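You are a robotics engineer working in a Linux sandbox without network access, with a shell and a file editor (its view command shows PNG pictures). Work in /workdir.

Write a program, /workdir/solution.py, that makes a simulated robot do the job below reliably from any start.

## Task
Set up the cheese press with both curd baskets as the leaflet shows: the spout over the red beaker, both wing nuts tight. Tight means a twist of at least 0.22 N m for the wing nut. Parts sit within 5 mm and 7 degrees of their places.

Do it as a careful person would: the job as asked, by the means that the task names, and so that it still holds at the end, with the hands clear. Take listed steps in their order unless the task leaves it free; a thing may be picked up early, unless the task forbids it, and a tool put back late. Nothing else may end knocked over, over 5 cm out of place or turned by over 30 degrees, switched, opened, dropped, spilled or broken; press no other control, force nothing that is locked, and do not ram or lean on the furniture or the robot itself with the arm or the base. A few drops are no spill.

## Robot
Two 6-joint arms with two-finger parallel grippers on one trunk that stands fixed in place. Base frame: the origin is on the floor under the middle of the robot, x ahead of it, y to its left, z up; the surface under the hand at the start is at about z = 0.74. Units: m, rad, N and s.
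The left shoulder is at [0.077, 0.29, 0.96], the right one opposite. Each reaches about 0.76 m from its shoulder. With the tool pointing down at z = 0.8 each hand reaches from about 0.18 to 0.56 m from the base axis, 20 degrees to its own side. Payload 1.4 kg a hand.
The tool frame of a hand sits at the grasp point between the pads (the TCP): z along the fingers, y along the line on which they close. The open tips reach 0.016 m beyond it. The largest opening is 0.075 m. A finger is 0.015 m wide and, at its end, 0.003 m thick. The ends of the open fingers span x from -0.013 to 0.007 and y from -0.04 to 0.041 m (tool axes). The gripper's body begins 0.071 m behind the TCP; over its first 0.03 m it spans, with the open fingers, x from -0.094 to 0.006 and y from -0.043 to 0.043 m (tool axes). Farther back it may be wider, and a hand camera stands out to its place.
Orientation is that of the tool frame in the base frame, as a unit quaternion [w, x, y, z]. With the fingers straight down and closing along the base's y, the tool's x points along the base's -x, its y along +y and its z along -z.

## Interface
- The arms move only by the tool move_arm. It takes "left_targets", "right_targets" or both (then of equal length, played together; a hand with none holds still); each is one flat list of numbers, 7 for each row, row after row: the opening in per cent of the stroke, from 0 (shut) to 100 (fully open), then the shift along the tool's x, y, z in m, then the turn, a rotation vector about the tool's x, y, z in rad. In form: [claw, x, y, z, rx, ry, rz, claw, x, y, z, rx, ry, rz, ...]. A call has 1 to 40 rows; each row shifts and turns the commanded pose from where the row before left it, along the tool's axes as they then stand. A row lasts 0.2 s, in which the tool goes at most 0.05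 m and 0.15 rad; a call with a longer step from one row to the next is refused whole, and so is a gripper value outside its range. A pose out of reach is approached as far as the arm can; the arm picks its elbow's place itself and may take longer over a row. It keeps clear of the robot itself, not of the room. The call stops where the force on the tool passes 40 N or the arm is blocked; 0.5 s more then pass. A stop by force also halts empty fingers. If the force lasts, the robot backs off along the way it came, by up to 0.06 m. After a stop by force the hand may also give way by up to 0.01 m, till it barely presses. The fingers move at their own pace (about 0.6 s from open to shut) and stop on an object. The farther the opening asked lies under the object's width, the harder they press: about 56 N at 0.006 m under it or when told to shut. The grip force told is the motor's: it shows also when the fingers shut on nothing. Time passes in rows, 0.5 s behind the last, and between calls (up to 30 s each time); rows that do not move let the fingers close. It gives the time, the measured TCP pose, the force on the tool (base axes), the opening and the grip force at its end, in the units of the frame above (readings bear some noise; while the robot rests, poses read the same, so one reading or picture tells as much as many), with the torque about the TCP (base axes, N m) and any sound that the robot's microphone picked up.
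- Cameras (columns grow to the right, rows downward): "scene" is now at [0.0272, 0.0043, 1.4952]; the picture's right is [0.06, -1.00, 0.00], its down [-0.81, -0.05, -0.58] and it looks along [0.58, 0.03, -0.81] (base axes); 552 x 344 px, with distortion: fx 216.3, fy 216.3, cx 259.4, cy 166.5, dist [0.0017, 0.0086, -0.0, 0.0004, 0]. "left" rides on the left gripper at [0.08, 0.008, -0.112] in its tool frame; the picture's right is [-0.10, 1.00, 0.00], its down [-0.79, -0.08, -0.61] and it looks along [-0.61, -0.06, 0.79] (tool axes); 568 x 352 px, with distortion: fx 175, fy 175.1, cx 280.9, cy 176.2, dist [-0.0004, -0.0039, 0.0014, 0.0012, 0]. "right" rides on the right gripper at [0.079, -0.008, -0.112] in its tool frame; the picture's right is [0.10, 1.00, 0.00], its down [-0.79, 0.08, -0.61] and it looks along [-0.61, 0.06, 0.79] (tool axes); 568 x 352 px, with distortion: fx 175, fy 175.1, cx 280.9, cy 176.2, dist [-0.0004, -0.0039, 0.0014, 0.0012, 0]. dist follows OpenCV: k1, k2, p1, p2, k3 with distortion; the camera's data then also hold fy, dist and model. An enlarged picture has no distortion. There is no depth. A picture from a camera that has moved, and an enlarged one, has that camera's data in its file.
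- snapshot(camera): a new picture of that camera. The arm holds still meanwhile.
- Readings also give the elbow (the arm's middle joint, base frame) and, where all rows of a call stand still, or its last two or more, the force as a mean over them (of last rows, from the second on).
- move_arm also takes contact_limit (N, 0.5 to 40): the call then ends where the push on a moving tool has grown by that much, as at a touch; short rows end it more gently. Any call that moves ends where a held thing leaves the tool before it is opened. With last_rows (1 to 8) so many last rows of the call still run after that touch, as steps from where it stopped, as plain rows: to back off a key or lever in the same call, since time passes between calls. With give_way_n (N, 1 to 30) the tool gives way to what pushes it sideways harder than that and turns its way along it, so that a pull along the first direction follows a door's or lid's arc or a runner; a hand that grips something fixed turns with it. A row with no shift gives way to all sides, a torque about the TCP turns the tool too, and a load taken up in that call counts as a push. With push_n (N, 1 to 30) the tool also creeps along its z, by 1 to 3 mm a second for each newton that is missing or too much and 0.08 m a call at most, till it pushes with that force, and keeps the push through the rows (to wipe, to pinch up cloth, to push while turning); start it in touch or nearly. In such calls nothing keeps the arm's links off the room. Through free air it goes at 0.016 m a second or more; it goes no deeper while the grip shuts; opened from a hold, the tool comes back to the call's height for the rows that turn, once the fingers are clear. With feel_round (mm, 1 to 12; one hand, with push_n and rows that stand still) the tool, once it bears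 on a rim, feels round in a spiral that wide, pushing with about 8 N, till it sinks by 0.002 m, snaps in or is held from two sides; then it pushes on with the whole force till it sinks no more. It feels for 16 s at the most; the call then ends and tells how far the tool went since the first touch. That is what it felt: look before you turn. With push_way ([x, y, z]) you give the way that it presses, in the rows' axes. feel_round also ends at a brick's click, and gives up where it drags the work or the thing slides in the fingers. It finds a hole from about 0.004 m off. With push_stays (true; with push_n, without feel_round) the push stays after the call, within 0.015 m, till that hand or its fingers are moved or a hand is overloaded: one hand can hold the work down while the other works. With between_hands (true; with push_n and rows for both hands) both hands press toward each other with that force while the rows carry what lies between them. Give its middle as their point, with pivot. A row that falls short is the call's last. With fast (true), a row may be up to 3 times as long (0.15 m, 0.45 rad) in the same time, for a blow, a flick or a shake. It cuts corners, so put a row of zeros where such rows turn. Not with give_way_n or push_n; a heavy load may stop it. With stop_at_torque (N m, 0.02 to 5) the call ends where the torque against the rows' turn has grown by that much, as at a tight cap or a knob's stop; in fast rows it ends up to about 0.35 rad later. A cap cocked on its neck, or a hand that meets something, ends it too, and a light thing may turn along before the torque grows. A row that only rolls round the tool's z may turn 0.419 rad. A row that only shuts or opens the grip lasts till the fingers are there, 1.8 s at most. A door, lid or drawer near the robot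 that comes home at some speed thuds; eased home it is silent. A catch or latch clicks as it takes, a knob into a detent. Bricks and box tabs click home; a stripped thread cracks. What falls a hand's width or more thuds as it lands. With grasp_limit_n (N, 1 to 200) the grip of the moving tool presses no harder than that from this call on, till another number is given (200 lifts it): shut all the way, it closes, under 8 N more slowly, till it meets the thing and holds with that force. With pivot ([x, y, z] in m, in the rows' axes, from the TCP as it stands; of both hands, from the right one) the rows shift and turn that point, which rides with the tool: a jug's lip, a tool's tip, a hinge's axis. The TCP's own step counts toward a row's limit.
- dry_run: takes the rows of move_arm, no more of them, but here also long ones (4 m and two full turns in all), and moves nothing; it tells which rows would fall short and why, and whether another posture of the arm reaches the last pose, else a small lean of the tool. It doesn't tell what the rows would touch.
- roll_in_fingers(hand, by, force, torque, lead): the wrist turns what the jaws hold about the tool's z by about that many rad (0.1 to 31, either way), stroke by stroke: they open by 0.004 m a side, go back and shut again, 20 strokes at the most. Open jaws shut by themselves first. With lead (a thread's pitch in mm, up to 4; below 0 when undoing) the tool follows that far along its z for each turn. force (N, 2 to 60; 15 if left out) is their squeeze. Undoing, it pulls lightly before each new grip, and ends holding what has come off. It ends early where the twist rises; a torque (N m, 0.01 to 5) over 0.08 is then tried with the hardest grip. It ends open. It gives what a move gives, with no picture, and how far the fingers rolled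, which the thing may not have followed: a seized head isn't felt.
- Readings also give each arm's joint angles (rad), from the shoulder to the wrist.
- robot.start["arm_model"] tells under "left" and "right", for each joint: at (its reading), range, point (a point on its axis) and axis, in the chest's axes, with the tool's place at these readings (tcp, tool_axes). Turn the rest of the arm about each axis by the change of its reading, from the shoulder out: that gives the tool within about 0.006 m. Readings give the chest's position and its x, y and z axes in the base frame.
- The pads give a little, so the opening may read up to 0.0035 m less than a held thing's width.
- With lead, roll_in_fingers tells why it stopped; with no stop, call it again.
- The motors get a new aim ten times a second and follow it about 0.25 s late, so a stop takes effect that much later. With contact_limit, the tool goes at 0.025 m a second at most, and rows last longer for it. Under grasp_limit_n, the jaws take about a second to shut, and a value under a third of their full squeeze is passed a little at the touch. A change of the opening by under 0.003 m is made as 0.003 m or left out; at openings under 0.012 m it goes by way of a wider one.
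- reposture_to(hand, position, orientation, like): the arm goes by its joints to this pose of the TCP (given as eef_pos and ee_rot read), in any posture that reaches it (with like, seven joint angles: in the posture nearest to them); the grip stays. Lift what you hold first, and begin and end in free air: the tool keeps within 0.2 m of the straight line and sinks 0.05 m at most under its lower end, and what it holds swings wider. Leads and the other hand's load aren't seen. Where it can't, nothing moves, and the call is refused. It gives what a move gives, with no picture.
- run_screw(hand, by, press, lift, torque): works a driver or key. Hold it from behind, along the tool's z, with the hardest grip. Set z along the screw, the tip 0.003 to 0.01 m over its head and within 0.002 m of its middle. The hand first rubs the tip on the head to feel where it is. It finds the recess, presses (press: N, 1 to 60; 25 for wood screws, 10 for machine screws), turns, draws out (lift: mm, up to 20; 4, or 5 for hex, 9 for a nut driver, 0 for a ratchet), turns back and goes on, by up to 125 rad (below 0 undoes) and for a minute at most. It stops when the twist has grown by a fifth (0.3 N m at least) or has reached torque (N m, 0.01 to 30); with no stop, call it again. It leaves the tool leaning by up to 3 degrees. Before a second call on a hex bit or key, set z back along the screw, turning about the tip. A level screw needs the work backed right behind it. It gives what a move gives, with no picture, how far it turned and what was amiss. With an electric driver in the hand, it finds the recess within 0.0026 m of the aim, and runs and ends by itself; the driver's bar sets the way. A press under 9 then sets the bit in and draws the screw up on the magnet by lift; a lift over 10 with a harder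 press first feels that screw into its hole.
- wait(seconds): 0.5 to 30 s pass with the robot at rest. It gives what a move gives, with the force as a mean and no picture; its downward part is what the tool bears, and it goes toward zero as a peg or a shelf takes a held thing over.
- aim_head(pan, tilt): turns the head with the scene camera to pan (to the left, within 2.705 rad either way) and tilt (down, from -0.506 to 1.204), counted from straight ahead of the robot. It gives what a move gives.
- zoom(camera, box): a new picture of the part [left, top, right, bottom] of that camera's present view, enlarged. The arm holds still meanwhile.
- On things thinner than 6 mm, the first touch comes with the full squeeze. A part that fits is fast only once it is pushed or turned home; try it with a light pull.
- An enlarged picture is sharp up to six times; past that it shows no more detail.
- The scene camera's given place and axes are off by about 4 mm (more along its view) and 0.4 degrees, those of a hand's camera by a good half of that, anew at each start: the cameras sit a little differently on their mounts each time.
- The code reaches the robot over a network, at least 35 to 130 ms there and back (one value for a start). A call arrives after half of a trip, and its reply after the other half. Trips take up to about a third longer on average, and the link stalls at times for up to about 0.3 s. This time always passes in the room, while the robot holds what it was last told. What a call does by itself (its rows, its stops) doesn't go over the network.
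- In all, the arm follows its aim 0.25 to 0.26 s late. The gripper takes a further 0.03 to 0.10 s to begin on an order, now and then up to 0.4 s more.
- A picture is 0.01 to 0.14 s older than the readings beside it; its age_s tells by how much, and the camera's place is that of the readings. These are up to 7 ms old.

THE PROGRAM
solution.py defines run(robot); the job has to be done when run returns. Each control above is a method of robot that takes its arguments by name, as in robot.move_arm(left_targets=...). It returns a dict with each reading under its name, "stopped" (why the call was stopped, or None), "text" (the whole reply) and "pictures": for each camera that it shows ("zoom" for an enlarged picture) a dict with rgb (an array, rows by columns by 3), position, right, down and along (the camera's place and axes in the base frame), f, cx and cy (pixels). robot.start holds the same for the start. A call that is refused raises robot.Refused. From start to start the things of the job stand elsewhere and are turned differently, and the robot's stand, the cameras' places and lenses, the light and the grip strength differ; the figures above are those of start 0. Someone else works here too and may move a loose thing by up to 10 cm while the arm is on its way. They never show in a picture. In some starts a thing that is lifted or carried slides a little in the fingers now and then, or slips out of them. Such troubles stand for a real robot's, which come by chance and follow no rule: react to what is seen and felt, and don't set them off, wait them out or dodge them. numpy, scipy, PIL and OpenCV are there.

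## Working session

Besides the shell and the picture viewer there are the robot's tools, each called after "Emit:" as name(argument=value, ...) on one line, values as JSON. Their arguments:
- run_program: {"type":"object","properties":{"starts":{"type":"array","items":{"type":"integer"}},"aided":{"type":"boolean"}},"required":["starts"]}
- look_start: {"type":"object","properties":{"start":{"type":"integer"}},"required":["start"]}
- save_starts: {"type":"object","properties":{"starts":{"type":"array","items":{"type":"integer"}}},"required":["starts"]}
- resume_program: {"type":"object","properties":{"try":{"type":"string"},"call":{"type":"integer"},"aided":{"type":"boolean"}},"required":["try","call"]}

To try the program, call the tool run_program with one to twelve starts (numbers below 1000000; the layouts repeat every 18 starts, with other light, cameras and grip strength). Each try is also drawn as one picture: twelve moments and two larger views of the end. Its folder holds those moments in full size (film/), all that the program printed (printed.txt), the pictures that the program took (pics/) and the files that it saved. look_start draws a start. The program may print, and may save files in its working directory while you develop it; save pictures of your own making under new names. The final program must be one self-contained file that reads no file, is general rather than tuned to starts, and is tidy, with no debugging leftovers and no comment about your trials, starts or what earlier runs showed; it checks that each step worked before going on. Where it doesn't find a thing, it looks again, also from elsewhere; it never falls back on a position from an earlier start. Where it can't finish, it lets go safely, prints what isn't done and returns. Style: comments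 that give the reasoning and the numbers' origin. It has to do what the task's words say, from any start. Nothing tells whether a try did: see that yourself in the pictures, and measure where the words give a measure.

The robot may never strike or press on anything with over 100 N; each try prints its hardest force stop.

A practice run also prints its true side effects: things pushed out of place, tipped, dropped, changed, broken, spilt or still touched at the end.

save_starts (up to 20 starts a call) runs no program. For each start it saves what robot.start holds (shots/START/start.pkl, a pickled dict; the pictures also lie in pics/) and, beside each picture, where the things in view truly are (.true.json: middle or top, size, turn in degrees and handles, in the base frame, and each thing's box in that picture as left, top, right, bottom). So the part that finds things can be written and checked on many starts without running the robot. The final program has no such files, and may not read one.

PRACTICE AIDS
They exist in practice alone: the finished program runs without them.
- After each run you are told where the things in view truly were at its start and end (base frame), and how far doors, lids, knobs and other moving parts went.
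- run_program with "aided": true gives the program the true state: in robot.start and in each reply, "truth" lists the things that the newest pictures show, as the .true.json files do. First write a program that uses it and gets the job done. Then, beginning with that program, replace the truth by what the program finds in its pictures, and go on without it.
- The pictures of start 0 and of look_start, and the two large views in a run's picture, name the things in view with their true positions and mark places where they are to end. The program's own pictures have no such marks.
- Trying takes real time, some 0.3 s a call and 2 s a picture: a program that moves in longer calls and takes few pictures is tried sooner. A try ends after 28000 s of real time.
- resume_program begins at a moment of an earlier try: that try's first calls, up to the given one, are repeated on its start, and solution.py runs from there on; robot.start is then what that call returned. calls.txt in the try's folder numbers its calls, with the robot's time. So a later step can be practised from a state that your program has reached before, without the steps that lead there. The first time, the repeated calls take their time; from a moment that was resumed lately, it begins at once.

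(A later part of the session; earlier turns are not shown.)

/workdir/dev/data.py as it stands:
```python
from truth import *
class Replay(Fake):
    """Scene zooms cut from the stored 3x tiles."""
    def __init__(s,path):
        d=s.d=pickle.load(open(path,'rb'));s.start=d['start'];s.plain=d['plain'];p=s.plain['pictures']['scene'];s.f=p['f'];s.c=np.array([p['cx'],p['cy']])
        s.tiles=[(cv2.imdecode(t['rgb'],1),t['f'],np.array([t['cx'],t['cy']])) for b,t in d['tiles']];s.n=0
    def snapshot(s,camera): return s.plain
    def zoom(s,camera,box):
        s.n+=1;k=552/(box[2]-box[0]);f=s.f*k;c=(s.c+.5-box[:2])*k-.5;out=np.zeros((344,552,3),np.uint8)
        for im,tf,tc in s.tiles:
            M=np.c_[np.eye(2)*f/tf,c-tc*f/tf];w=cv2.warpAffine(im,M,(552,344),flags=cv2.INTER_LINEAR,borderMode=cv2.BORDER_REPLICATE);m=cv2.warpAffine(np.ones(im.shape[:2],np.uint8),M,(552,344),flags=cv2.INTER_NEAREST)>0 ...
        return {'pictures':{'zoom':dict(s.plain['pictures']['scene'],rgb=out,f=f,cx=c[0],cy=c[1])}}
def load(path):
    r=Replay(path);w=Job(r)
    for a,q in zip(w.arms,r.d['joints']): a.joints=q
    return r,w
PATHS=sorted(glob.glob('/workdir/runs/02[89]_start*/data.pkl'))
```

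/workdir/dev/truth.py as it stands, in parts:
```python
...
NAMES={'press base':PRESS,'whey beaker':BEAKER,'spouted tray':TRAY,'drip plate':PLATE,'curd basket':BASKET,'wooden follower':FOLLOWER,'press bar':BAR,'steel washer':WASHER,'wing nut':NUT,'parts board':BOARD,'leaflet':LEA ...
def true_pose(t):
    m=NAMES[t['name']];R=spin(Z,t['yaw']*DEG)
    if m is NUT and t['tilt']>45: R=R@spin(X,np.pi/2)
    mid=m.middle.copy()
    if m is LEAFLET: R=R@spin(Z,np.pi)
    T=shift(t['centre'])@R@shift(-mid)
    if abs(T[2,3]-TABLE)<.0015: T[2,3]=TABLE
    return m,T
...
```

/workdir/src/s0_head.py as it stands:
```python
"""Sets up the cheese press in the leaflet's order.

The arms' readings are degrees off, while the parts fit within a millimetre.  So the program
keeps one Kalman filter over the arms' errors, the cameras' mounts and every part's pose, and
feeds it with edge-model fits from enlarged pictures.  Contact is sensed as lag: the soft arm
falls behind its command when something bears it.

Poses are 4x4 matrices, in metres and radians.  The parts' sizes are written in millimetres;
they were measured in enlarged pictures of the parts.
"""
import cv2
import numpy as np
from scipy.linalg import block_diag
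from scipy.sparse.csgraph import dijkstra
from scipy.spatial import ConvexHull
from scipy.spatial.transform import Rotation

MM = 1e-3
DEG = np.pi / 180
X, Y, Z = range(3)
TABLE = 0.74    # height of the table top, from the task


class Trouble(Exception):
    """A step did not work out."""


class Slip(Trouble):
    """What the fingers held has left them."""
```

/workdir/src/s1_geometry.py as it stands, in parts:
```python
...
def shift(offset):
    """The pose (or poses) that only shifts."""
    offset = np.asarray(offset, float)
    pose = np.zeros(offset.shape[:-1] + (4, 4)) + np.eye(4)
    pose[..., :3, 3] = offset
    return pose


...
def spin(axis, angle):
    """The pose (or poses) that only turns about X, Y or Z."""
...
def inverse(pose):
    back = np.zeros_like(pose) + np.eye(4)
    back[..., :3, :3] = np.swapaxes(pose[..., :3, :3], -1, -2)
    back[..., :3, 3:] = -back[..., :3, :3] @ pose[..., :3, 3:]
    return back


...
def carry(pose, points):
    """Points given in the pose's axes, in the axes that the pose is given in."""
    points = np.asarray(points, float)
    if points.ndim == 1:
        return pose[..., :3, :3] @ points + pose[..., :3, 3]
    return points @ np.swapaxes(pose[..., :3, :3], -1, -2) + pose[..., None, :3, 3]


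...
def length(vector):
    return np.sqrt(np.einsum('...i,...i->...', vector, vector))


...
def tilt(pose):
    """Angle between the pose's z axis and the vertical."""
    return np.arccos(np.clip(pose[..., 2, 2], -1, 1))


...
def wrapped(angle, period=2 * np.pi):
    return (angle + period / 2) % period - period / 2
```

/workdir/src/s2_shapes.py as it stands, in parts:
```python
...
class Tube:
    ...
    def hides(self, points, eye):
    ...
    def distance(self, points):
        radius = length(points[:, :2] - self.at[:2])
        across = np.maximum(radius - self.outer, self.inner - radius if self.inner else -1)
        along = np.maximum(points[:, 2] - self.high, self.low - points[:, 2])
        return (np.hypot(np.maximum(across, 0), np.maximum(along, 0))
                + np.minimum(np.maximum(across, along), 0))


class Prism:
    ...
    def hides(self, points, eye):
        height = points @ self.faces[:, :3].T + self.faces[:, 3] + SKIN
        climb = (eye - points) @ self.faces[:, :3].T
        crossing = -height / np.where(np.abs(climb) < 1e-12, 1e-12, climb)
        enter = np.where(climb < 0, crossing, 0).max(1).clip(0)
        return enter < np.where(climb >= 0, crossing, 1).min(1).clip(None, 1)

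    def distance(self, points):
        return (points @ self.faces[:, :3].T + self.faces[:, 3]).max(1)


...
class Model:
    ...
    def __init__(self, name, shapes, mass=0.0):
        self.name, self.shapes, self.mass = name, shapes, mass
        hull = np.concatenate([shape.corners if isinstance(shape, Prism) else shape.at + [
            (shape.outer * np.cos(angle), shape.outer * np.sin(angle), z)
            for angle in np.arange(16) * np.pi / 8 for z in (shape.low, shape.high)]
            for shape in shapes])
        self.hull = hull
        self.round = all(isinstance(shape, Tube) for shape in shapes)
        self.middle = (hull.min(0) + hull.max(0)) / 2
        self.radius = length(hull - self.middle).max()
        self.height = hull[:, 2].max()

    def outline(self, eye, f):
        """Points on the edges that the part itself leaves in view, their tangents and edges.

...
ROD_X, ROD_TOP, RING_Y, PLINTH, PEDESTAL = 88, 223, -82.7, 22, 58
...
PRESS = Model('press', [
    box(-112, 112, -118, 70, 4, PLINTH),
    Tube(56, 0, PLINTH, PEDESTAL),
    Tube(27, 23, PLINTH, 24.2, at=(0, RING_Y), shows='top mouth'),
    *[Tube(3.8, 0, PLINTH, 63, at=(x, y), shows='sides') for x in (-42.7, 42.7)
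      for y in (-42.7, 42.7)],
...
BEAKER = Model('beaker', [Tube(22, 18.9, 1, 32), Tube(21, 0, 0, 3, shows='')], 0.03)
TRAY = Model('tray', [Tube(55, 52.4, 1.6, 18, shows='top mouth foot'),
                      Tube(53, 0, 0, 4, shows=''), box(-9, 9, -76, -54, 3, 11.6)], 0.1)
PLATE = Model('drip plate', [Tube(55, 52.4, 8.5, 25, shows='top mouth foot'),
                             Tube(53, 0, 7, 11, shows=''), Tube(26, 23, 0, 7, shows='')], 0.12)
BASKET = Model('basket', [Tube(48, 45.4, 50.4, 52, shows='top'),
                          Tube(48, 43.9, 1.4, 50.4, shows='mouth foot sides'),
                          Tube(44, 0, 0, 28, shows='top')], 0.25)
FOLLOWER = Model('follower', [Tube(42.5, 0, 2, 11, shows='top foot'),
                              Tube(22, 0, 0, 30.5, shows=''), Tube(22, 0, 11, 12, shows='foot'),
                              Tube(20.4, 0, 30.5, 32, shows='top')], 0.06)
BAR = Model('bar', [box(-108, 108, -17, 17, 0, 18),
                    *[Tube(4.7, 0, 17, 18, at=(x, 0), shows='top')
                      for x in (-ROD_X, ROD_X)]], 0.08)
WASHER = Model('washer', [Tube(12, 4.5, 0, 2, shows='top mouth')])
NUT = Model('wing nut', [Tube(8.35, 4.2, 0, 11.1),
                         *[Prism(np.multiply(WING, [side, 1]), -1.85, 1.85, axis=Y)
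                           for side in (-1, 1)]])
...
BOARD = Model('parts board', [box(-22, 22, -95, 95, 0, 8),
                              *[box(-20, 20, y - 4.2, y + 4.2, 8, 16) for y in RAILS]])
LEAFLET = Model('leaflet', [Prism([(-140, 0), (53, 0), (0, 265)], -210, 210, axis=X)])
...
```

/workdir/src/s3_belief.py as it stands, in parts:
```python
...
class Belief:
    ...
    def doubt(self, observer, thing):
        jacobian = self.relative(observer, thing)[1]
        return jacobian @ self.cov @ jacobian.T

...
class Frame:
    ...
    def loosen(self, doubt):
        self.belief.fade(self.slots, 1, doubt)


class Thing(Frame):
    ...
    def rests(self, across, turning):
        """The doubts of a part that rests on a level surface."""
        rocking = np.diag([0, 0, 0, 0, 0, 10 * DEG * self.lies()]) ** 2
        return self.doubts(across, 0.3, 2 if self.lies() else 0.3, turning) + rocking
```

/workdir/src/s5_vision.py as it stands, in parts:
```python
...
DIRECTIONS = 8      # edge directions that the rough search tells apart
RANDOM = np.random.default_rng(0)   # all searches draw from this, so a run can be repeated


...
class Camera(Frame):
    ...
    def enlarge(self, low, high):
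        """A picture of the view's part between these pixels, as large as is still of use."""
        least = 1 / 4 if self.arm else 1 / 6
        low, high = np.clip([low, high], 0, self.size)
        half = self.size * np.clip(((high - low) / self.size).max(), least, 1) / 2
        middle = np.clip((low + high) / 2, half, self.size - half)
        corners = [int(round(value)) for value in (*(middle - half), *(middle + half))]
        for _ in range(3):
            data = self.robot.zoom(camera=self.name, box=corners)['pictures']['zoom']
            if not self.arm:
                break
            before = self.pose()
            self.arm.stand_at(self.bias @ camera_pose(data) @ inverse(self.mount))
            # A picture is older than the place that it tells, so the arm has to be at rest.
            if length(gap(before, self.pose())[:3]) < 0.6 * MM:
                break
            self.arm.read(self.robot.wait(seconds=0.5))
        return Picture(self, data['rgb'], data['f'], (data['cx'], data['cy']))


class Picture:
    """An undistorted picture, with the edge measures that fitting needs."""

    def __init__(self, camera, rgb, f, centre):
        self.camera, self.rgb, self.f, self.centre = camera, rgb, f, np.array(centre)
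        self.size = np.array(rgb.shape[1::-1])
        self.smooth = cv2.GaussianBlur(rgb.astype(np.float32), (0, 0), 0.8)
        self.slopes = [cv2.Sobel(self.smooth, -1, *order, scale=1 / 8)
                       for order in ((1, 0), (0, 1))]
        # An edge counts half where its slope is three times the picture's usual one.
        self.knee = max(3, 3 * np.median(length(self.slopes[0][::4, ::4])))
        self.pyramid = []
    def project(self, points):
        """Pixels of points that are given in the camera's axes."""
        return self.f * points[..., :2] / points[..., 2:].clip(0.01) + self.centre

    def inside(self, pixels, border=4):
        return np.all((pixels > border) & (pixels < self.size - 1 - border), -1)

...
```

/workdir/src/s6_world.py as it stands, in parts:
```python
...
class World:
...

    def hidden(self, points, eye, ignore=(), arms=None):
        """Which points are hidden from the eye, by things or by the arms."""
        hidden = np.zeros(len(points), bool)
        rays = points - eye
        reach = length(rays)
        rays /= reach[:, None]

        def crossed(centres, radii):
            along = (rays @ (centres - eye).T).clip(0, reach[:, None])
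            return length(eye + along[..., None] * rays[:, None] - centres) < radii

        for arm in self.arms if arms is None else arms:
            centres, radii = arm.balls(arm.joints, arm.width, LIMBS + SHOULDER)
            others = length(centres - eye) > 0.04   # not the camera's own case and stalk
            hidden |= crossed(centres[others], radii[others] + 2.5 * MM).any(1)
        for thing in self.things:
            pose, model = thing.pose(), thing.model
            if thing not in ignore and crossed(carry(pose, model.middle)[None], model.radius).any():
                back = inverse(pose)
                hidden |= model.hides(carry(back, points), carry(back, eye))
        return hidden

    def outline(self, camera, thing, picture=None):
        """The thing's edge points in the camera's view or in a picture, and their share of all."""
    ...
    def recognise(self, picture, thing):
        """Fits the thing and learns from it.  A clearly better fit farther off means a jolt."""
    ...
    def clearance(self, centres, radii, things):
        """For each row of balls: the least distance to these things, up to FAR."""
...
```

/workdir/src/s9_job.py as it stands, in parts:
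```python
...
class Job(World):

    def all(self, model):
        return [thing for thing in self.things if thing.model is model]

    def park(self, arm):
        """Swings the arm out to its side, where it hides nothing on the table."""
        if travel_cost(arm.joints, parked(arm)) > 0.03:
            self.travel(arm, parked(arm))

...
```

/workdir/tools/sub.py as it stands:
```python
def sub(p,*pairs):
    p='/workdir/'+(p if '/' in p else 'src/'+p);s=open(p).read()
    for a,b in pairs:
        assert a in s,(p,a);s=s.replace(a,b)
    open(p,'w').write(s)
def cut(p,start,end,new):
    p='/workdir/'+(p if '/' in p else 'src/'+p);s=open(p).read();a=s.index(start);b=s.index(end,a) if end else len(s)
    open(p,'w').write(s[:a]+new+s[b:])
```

View /workdir/view/a.png

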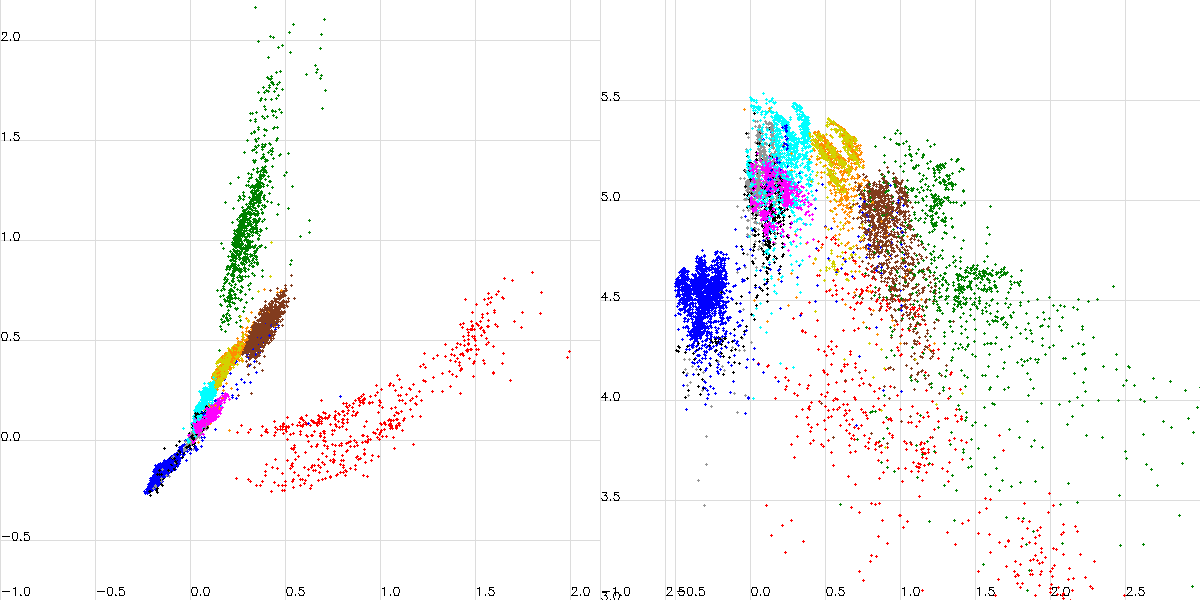

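```bash
cd /workdir; python - <<'E'
import sys;sys.path.insert(0,'tools')
from sub import *
sub('s5_vision.py',("""        return Picture(self, data['rgb'], data['f'], (data['cx'], data['cy']))

""","""        return Picture(self, data['rgb'], data['f'], (data['cx'], data['cy']))

    def panorama(self, zoom):
        \"\"\"The whole view as one picture, put together from zoom by zoom enlarged ones.\"\"\"
        f, centre, step = zoom * self.f, zoom * self.centre, self.size / zoom
        rgb = np.zeros((*zoom * self.size[::-1], 3), np.uint8)
        for corner in np.ndindex(zoom, zoom) * step:
            tile = self.enlarge(corner - 2, corner + step + 2)
            scale = f / tile.f
            cv2.warpAffine(tile.rgb, np.column_stack([np.eye(2) * scale, centre - tile.centre * scale]),
                           rgb.shape[1::-1], rgb, borderMode=cv2.BORDER_TRANSPARENT)
        return Picture(self, rgb, f, centre)

""".replace("np.ndindex(zoom, zoom) * step","np.array(list(np.ndindex(zoom, zoom))) * step")))
sub('s2_shapes.py',("""        self.height = hull[:, 2].max()
""","""        self.height = hull[:, 2].max()
        points = RANDOM.uniform(hull.min(0), hull.max(0), (5000, 3))
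        self.inside = points[self.distance(points) < 0][:80]
"""))
sub('s5_vision.py',("RANDOM = np.random.default_rng(0)   # all searches draw from this, so a run can be repeated\n",""))
sub('s0_head.py',("from the task\n","from the task\nRANDOM = np.random.default_rng(0)   # all searches draw from this, so a run can be repeated\n"))
open('src/s6x_search.py','w').write('''# ---------------------------------------------------------------------------- search
# A part is first guessed by its tint, then proved by its edges in an enlarged picture.

# Each tint is log(red / green) and log(green / blue), less the blue table's, which takes out the
# light's colour.  The parts are of two woods.
BLUE, PALE, WOOD, BRASS, RED = range(5)
TINTS = [(BLUE, (0, 0)), (PALE, (0.22, 0.3)), (WOOD, (0.36, 0.56)), (WOOD, (0.53, 0.73)),
         (BRASS, (0.43, 1.1)), (RED, (0.8, 0.2))]
PROVED = 0.55   # the share of a part's edges that a search has to find


class Kind:
    """What to search for: so many of a model, of this tint, alike after a turn by period.

    rests are the ways that it may rest, and levels (mm) the heights that it may rest at.  It
    counts as found only if that much of it is in view that its turn is beyond doubt.
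    """

    def __init__(self, model, count, tint, period, in_view=0.6, rests=(0,), levels=(0,)):
        self.model, self.count, self.tint, self.in_view = model, count, tint, in_view
        turns = spin(Z, np.arange(0, max(period, 1), 15) * DEG)
        poses = np.concatenate([turns @ spin(X, rest * DEG) for rest in rests])
        foot = carry(poses, model.inside.mean(0)) * [1, 1, 0]
        foot[:, 2] = carry(poses, model.hull)[..., 2].min(1) * (tilt(poses) > 1)
        self.poses, self.levels = shift(-foot) @ poses, TABLE + np.multiply(levels, MM)
        self.spacing = np.clip(length(model.inside[:, :2]).max() / 10, 2 * MM, 10 * MM)


SMALL = (0, 8, 16, PLINTH)      # the table, the parts board, its rails, and the press's base
KINDS = [Kind(PRESS, 1, WOOD, 360), Kind(LEAFLET, 1, PALE, 360), Kind(BASKET, 2, PALE, 0),
         Kind(TRAY, 1, PALE, 360, in_view=0.95), Kind(PLATE, 1, PALE, 0), Kind(BAR, 1, WOOD, 180),
         Kind(FOLLOWER, 2, WOOD, 0), Kind(BOARD, 1, WOOD, 360), Kind(BEAKER, 1, RED, 0),
         Kind(WASHER, 2, PALE, 0, levels=SMALL),
         Kind(NUT, 2, BRASS, 360, in_view=0.8, rests=(0, 90), levels=SMALL)]


class Search:
    """Searches one camera's whole view."""

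    def __init__(self, world, camera, zoom):
        self.world, self.camera = world, camera
        self.picture = camera.panorama(zoom)
        self.pose = camera.pose()
        logs = np.log(self.picture.smooth + 2)
        tints = logs[..., :2] - logs[..., 1:]
        bluish = tints[::4, ::4].reshape(-1, 2)
        tints -= np.median([(-0.15, -0.17), *bluish[bluish.sum(1) < -0.1]], 0)
        nearest = np.argmin([length(tints - np.float32(tint)) for _, tint in TINTS], 0)
        self.tints = np.array([name for name, _ in TINTS], np.uint8)[nearest]
        blue = cv2.erode(np.uint8(self.tints == BLUE), np.ones((9, 9)))
        self.table = np.zeros_like(blue)
        if blue.any():
            cv2.fillConvexPoly(self.table, cv2.convexHull(cv2.findNonZero(blue)), 1)

    def tints_at(self, points):
        pixels = self.picture.project(carry(inverse(self.pose), points))
        pixels = np.rint(pixels).astype(int).clip(0, self.picture.size - 1)
        return self.tints[pixels[..., 1], pixels[..., 0]]

    def places(self, kind, level):
        """A grid's points at this level, where the picture shows the table or lies near the tint."""
        near = cv2.dilate(np.uint8(self.tints == kind.tint), np.ones((9, 9))) & self.table
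        pixels = np.argwhere(near)[:, ::-1]
        rays = np.insert((pixels - self.picture.centre) / self.picture.f, 2, 1, 1)
        rays, eye = rays @ self.pose[:3, :3].T, self.pose[:3, 3]
        rays = rays[rays[:, 2] < -0.5]
        cells = np.rint((eye + rays * (level - eye[2]) / rays[:, 2:]) / kind.spacing)
        cells = np.unique(cells[:, 0] + 1j * cells[:, 1]) * kind.spacing
        return np.stack([cells.real, cells.imag, np.full(len(cells), level)], 1)

    def guesses(self, kind):
        """Poses and their merits: the part shows its tint, and the table shows all round it."""
        model, eye = kind.model, self.pose[:3, 3]
        ring = model.middle + RANDOM.uniform(-1.6, 1.6, (2000, 3)) * model.radius
        ring = ring[abs(model.distance(ring) - 5 * kind.spacing) < 2 * kind.spacing]
        poses, merits = [np.zeros((0, 4, 4))], [[]]
        for level in kind.levels:
            places = self.places(kind, level)
            if level > TABLE:
                places = places[abs(self.world.clearance(places[:, None], 0, self.world.things))
                                < 1 * MM]
            for pose in kind.poses if len(places) else ():
                inner = self.tints_at(places[:, None] + carry(pose, model.inside)) == kind.tint
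                fair = places[inner.mean(1) > 0.3]
                if not len(fair):
                    continue
                seen_from = carry(inverse(pose), eye - fair.mean(0))
                clear = ~model.hides(ring, seen_from) & ~model.hides(ring, 2 * ring.mean(0) - seen_from)
                outer = self.tints_at(fair[:, None] + carry(pose, ring[clear][:60]))
                merits.append(inner.mean(1)[inner.mean(1) > 0.3] - 0.5 * (outer == kind.tint).mean(1)
                              - 0.2 * (outer != BLUE).mean(1))
                poses.append(shift(fair) @ pose)
        return np.concatenate(poses), np.concatenate(merits)

    def leads(self, kind):
        """For each likely place, best first: its best poses, one for each turn."""
        poses, merits = self.guesses(kind)
        order = np.argsort(-merits)[:min(20000, np.sum(merits > 0.15))]
        poses, merits = poses[order], merits[order]
        middles = carry(poses, kind.model.inside.mean(0))
        free = ((self.world.clearance(middles[:, None], 0, self.world.things) > 0)
                & ~self.world.hidden(middles + [0, 0, 5 * MM], self.pose[:3, 3], arms=()))
        poses, merits, middles = poses[free], merits[free], middles[free]
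        leads, least = [], 0.5 * merits.max(initial=0)
        while len(poses) and merits[0] > least and len(leads) < kind.count + 3:
            apart = length(middles - middles[0]) / kind.spacing
            near = poses[apart < 4]
            firsts = np.unique(near[:, :3, :3].round(2) + 0, axis=0, return_index=True)[1]
            leads.append(near[np.sort(firsts)[:12]])
            poses, merits, middles = (part[apart > 12] for part in (poses, merits, middles))
        return leads

    def find(self, kind):
        """Adds the missing parts of this kind to the world; returns the leads that are left."""
        world, trials = self.world, []
        for poses in self.leads(kind):
            thing = Thing(world.belief, kind.model, poses[0])
            pixels = self.camera.pixels(carry(poses[0], kind.model.hull * 1.3))
            picture = self.camera.enlarge(pixels.min(0) - 4, pixels.max(0) + 4)
            best = 0, poses[0]
            for pose in poses:
                thing.local = pose
                fit = world.fit(picture, thing, thing.rests(kind.spacing / MM + 1, 9))
                if fit and fit.score > best[0]:
                    best = fit.score, self.pose @ fit.pose
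            thing.local = best[1]
            trials.append((best[0], world.outline(self.camera, thing)[1], thing, picture))
        left = []
        for score, in_view, thing, picture in sorted(trials, key=lambda trial: -trial[0]):
            if score > PROVED and in_view > kind.in_view and not left and world.lacks(kind):
                thing.loosen(thing.rests(10, 10))
                world.things.append(thing)
                world.recognise(picture, thing)
            elif in_view <= kind.in_view:
                left.append(thing.pose())
        self.trials = trials
        return left


''')
sub('s6_world.py',("""    def hidden(self""","""    def all(self, model):
        return [thing for thing in self.things if thing.model is model]

    def lacks(self, kind):
        return len(self.all(kind.model)) < kind.count

    def hidden(self"""))
sub('s9_job.py',("""    def all(self, model):
        return [thing for thing in self.things if thing.model is model]

""",""))
E
cat > dev/t17.py <<'E'
from data import *
import time,sys
for p in PATHS:
    if sys.argv[1:] and p[-11:-9] not in sys.argv[1:]: continue
    r,w=load(p);t0=time.time();s=Search(w,w.scene,3);out=[]
    for k in KINDS:
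        t1=time.time();left=s.find(k);T=[true_pose(t)[1] for t in r.d['truth'] if NAMES[t['name']] is k.model];err=[]
        for th in w.all(k.model):
            if T:
                g=min([gap(x,th.pose()) for x in T],key=lambda g:length(g[:3]));a=0 if k.model.round else wrapped(length(g[3:]),np.pi if k.model in(BAR,NUT) else 2*np.pi)
                if length(g[:3])>.015 or abs(a)>.1: err.append(f'ERR{length(g[:3])*1e3:.0f}/{a/DEG:.0f}')
        out.append(k.model.name[:4]+':'+','.join(f'{t[0]*100:.0f}'+('*' if t[2] in w.things else '')+(f'v{t[1]*100:.0f}' if t[1]<.95 else '') for t in s.trials)+''.join(err)+('!MISS' if w.lacks(k) else '')+(f'({time.time()-t1:.0f}s)' if time.time()-t1>4 else ''))
    print(p[-11:-9],' '.join(out),'%.0fs'%(time.time()-t0),r.n,flush=True)
    im=s.picture.rgb.copy()
    for th in w.things[1:]:
        for u in s.picture.project(carry(inverse(w.scene.pose())@th.pose(),w.outline(w.scene,th,s.picture)[0][0])): cv2.circle(im,tuple(u.astype(int)),1,(0,255,0),-1)
    cv2.imwrite(f'/tmp/det{p[-11:-9]}.jpg',im[...,::-1]);cv2.imwrite(f'/tmp/tint{p[-11:-9]}.png',np.array([(160,60,0),(230,230,230),(60,140,220),(0,255,255),(0,0,255)],np.uint8)[s.tints]//(2-s.table[...,None]))
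E
python dev/t17.py 18 28
```

```text
18 pres:80* leaf:66*,40,39,23v54 bask:26,84*,86*,37,23 tray:67,77*ERR6/129 drip:81*,78 bar:94*,43 foll:74*,69*,16v94,16,11v88 part:61*,14v52,14v69,54v52 beak:21v71!MISS wash:94*,86*,54v62,0v41,34v62 wing:69*v86,64* 14s 42
28 pres:79*,27v55,19v76 leaf:57*v78,43v74,53v58,57v79 bask:27,88*,89*,39,26 tray:76,83v89,32,15!MISS(6s) drip:85*,67,10,25 bar:74*,31,43v62,32 foll:70*,76*,14,12,34 part:70*,30,26v53,32 beak:88*,13v84,13 wash:92*,86v50,41,48,13!MISS wing:64*!MISS 25s 51
```

```bash
cd /workdir; rm -f view/*; python - <<'E'
import cv2,numpy as np
a=cv2.imread('/tmp/det18.jpg')[150:950,200:1300];b=cv2.imread('/tmp/tint18.png')[500:950,200:1300]
cv2.imwrite('view/a.png',np.vstack([a,b]))
E
```

```text
(no output)
```

View /workdir/view/a.png

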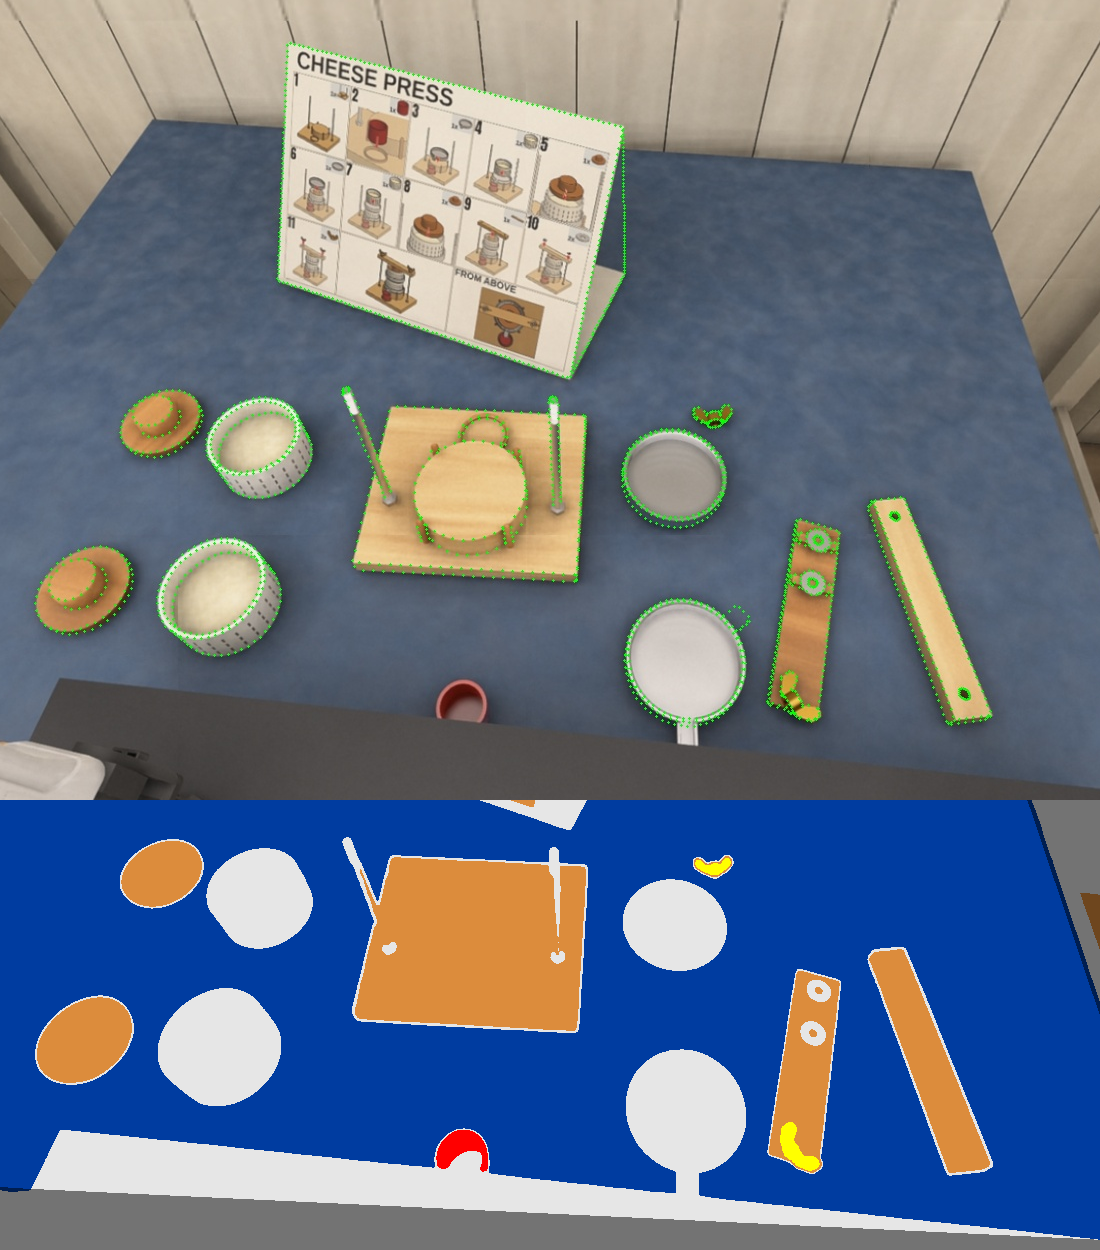

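```bash
cd /workdir; ls; wc -l src/*.py dev/*.py
```

```text
dev
pics
runs
shots
solution.py
src
start0
tools
view
    32 src/s0_head.py
    88 src/s1_geometry.py
   170 src/s2_shapes.py
   113 src/s3_belief.py
   284 src/s4_arm.py
   213 src/s5_vision.py
   202 src/s6_world.py
   139 src/s6x_search.py
   144 src/s7_grasps.py
    74 src/s8_swing.py
   203 src/s9_job.py
   106 dev/core0.py
    17 dev/data.py
    55 dev/geo2.py
    31 dev/geo_parts.py
    15 dev/geo_press.py
   109 dev/hooks.py
    19 dev/kin0.py
     4 dev/lib.py
    23 dev/plan_test.py
    17 dev/t.py
     7 dev/t10.py
     9 dev/t11.py
     8 dev/t12.py
     8 dev/t13.py
    13 dev/t14.py
     7 dev/t15.py
    23 dev/t16.py
    17 dev/t17.py
    26 dev/t2.py
    33 dev/t3.py
     8 dev/t4.py
    11 dev/t5.py
    14 dev/t6.py
    13 dev/t7.py
    10 dev/t8.py
    18 dev/t9.py
    21 dev/truth.py
   129 dev/vis0.py
  2433 total
```

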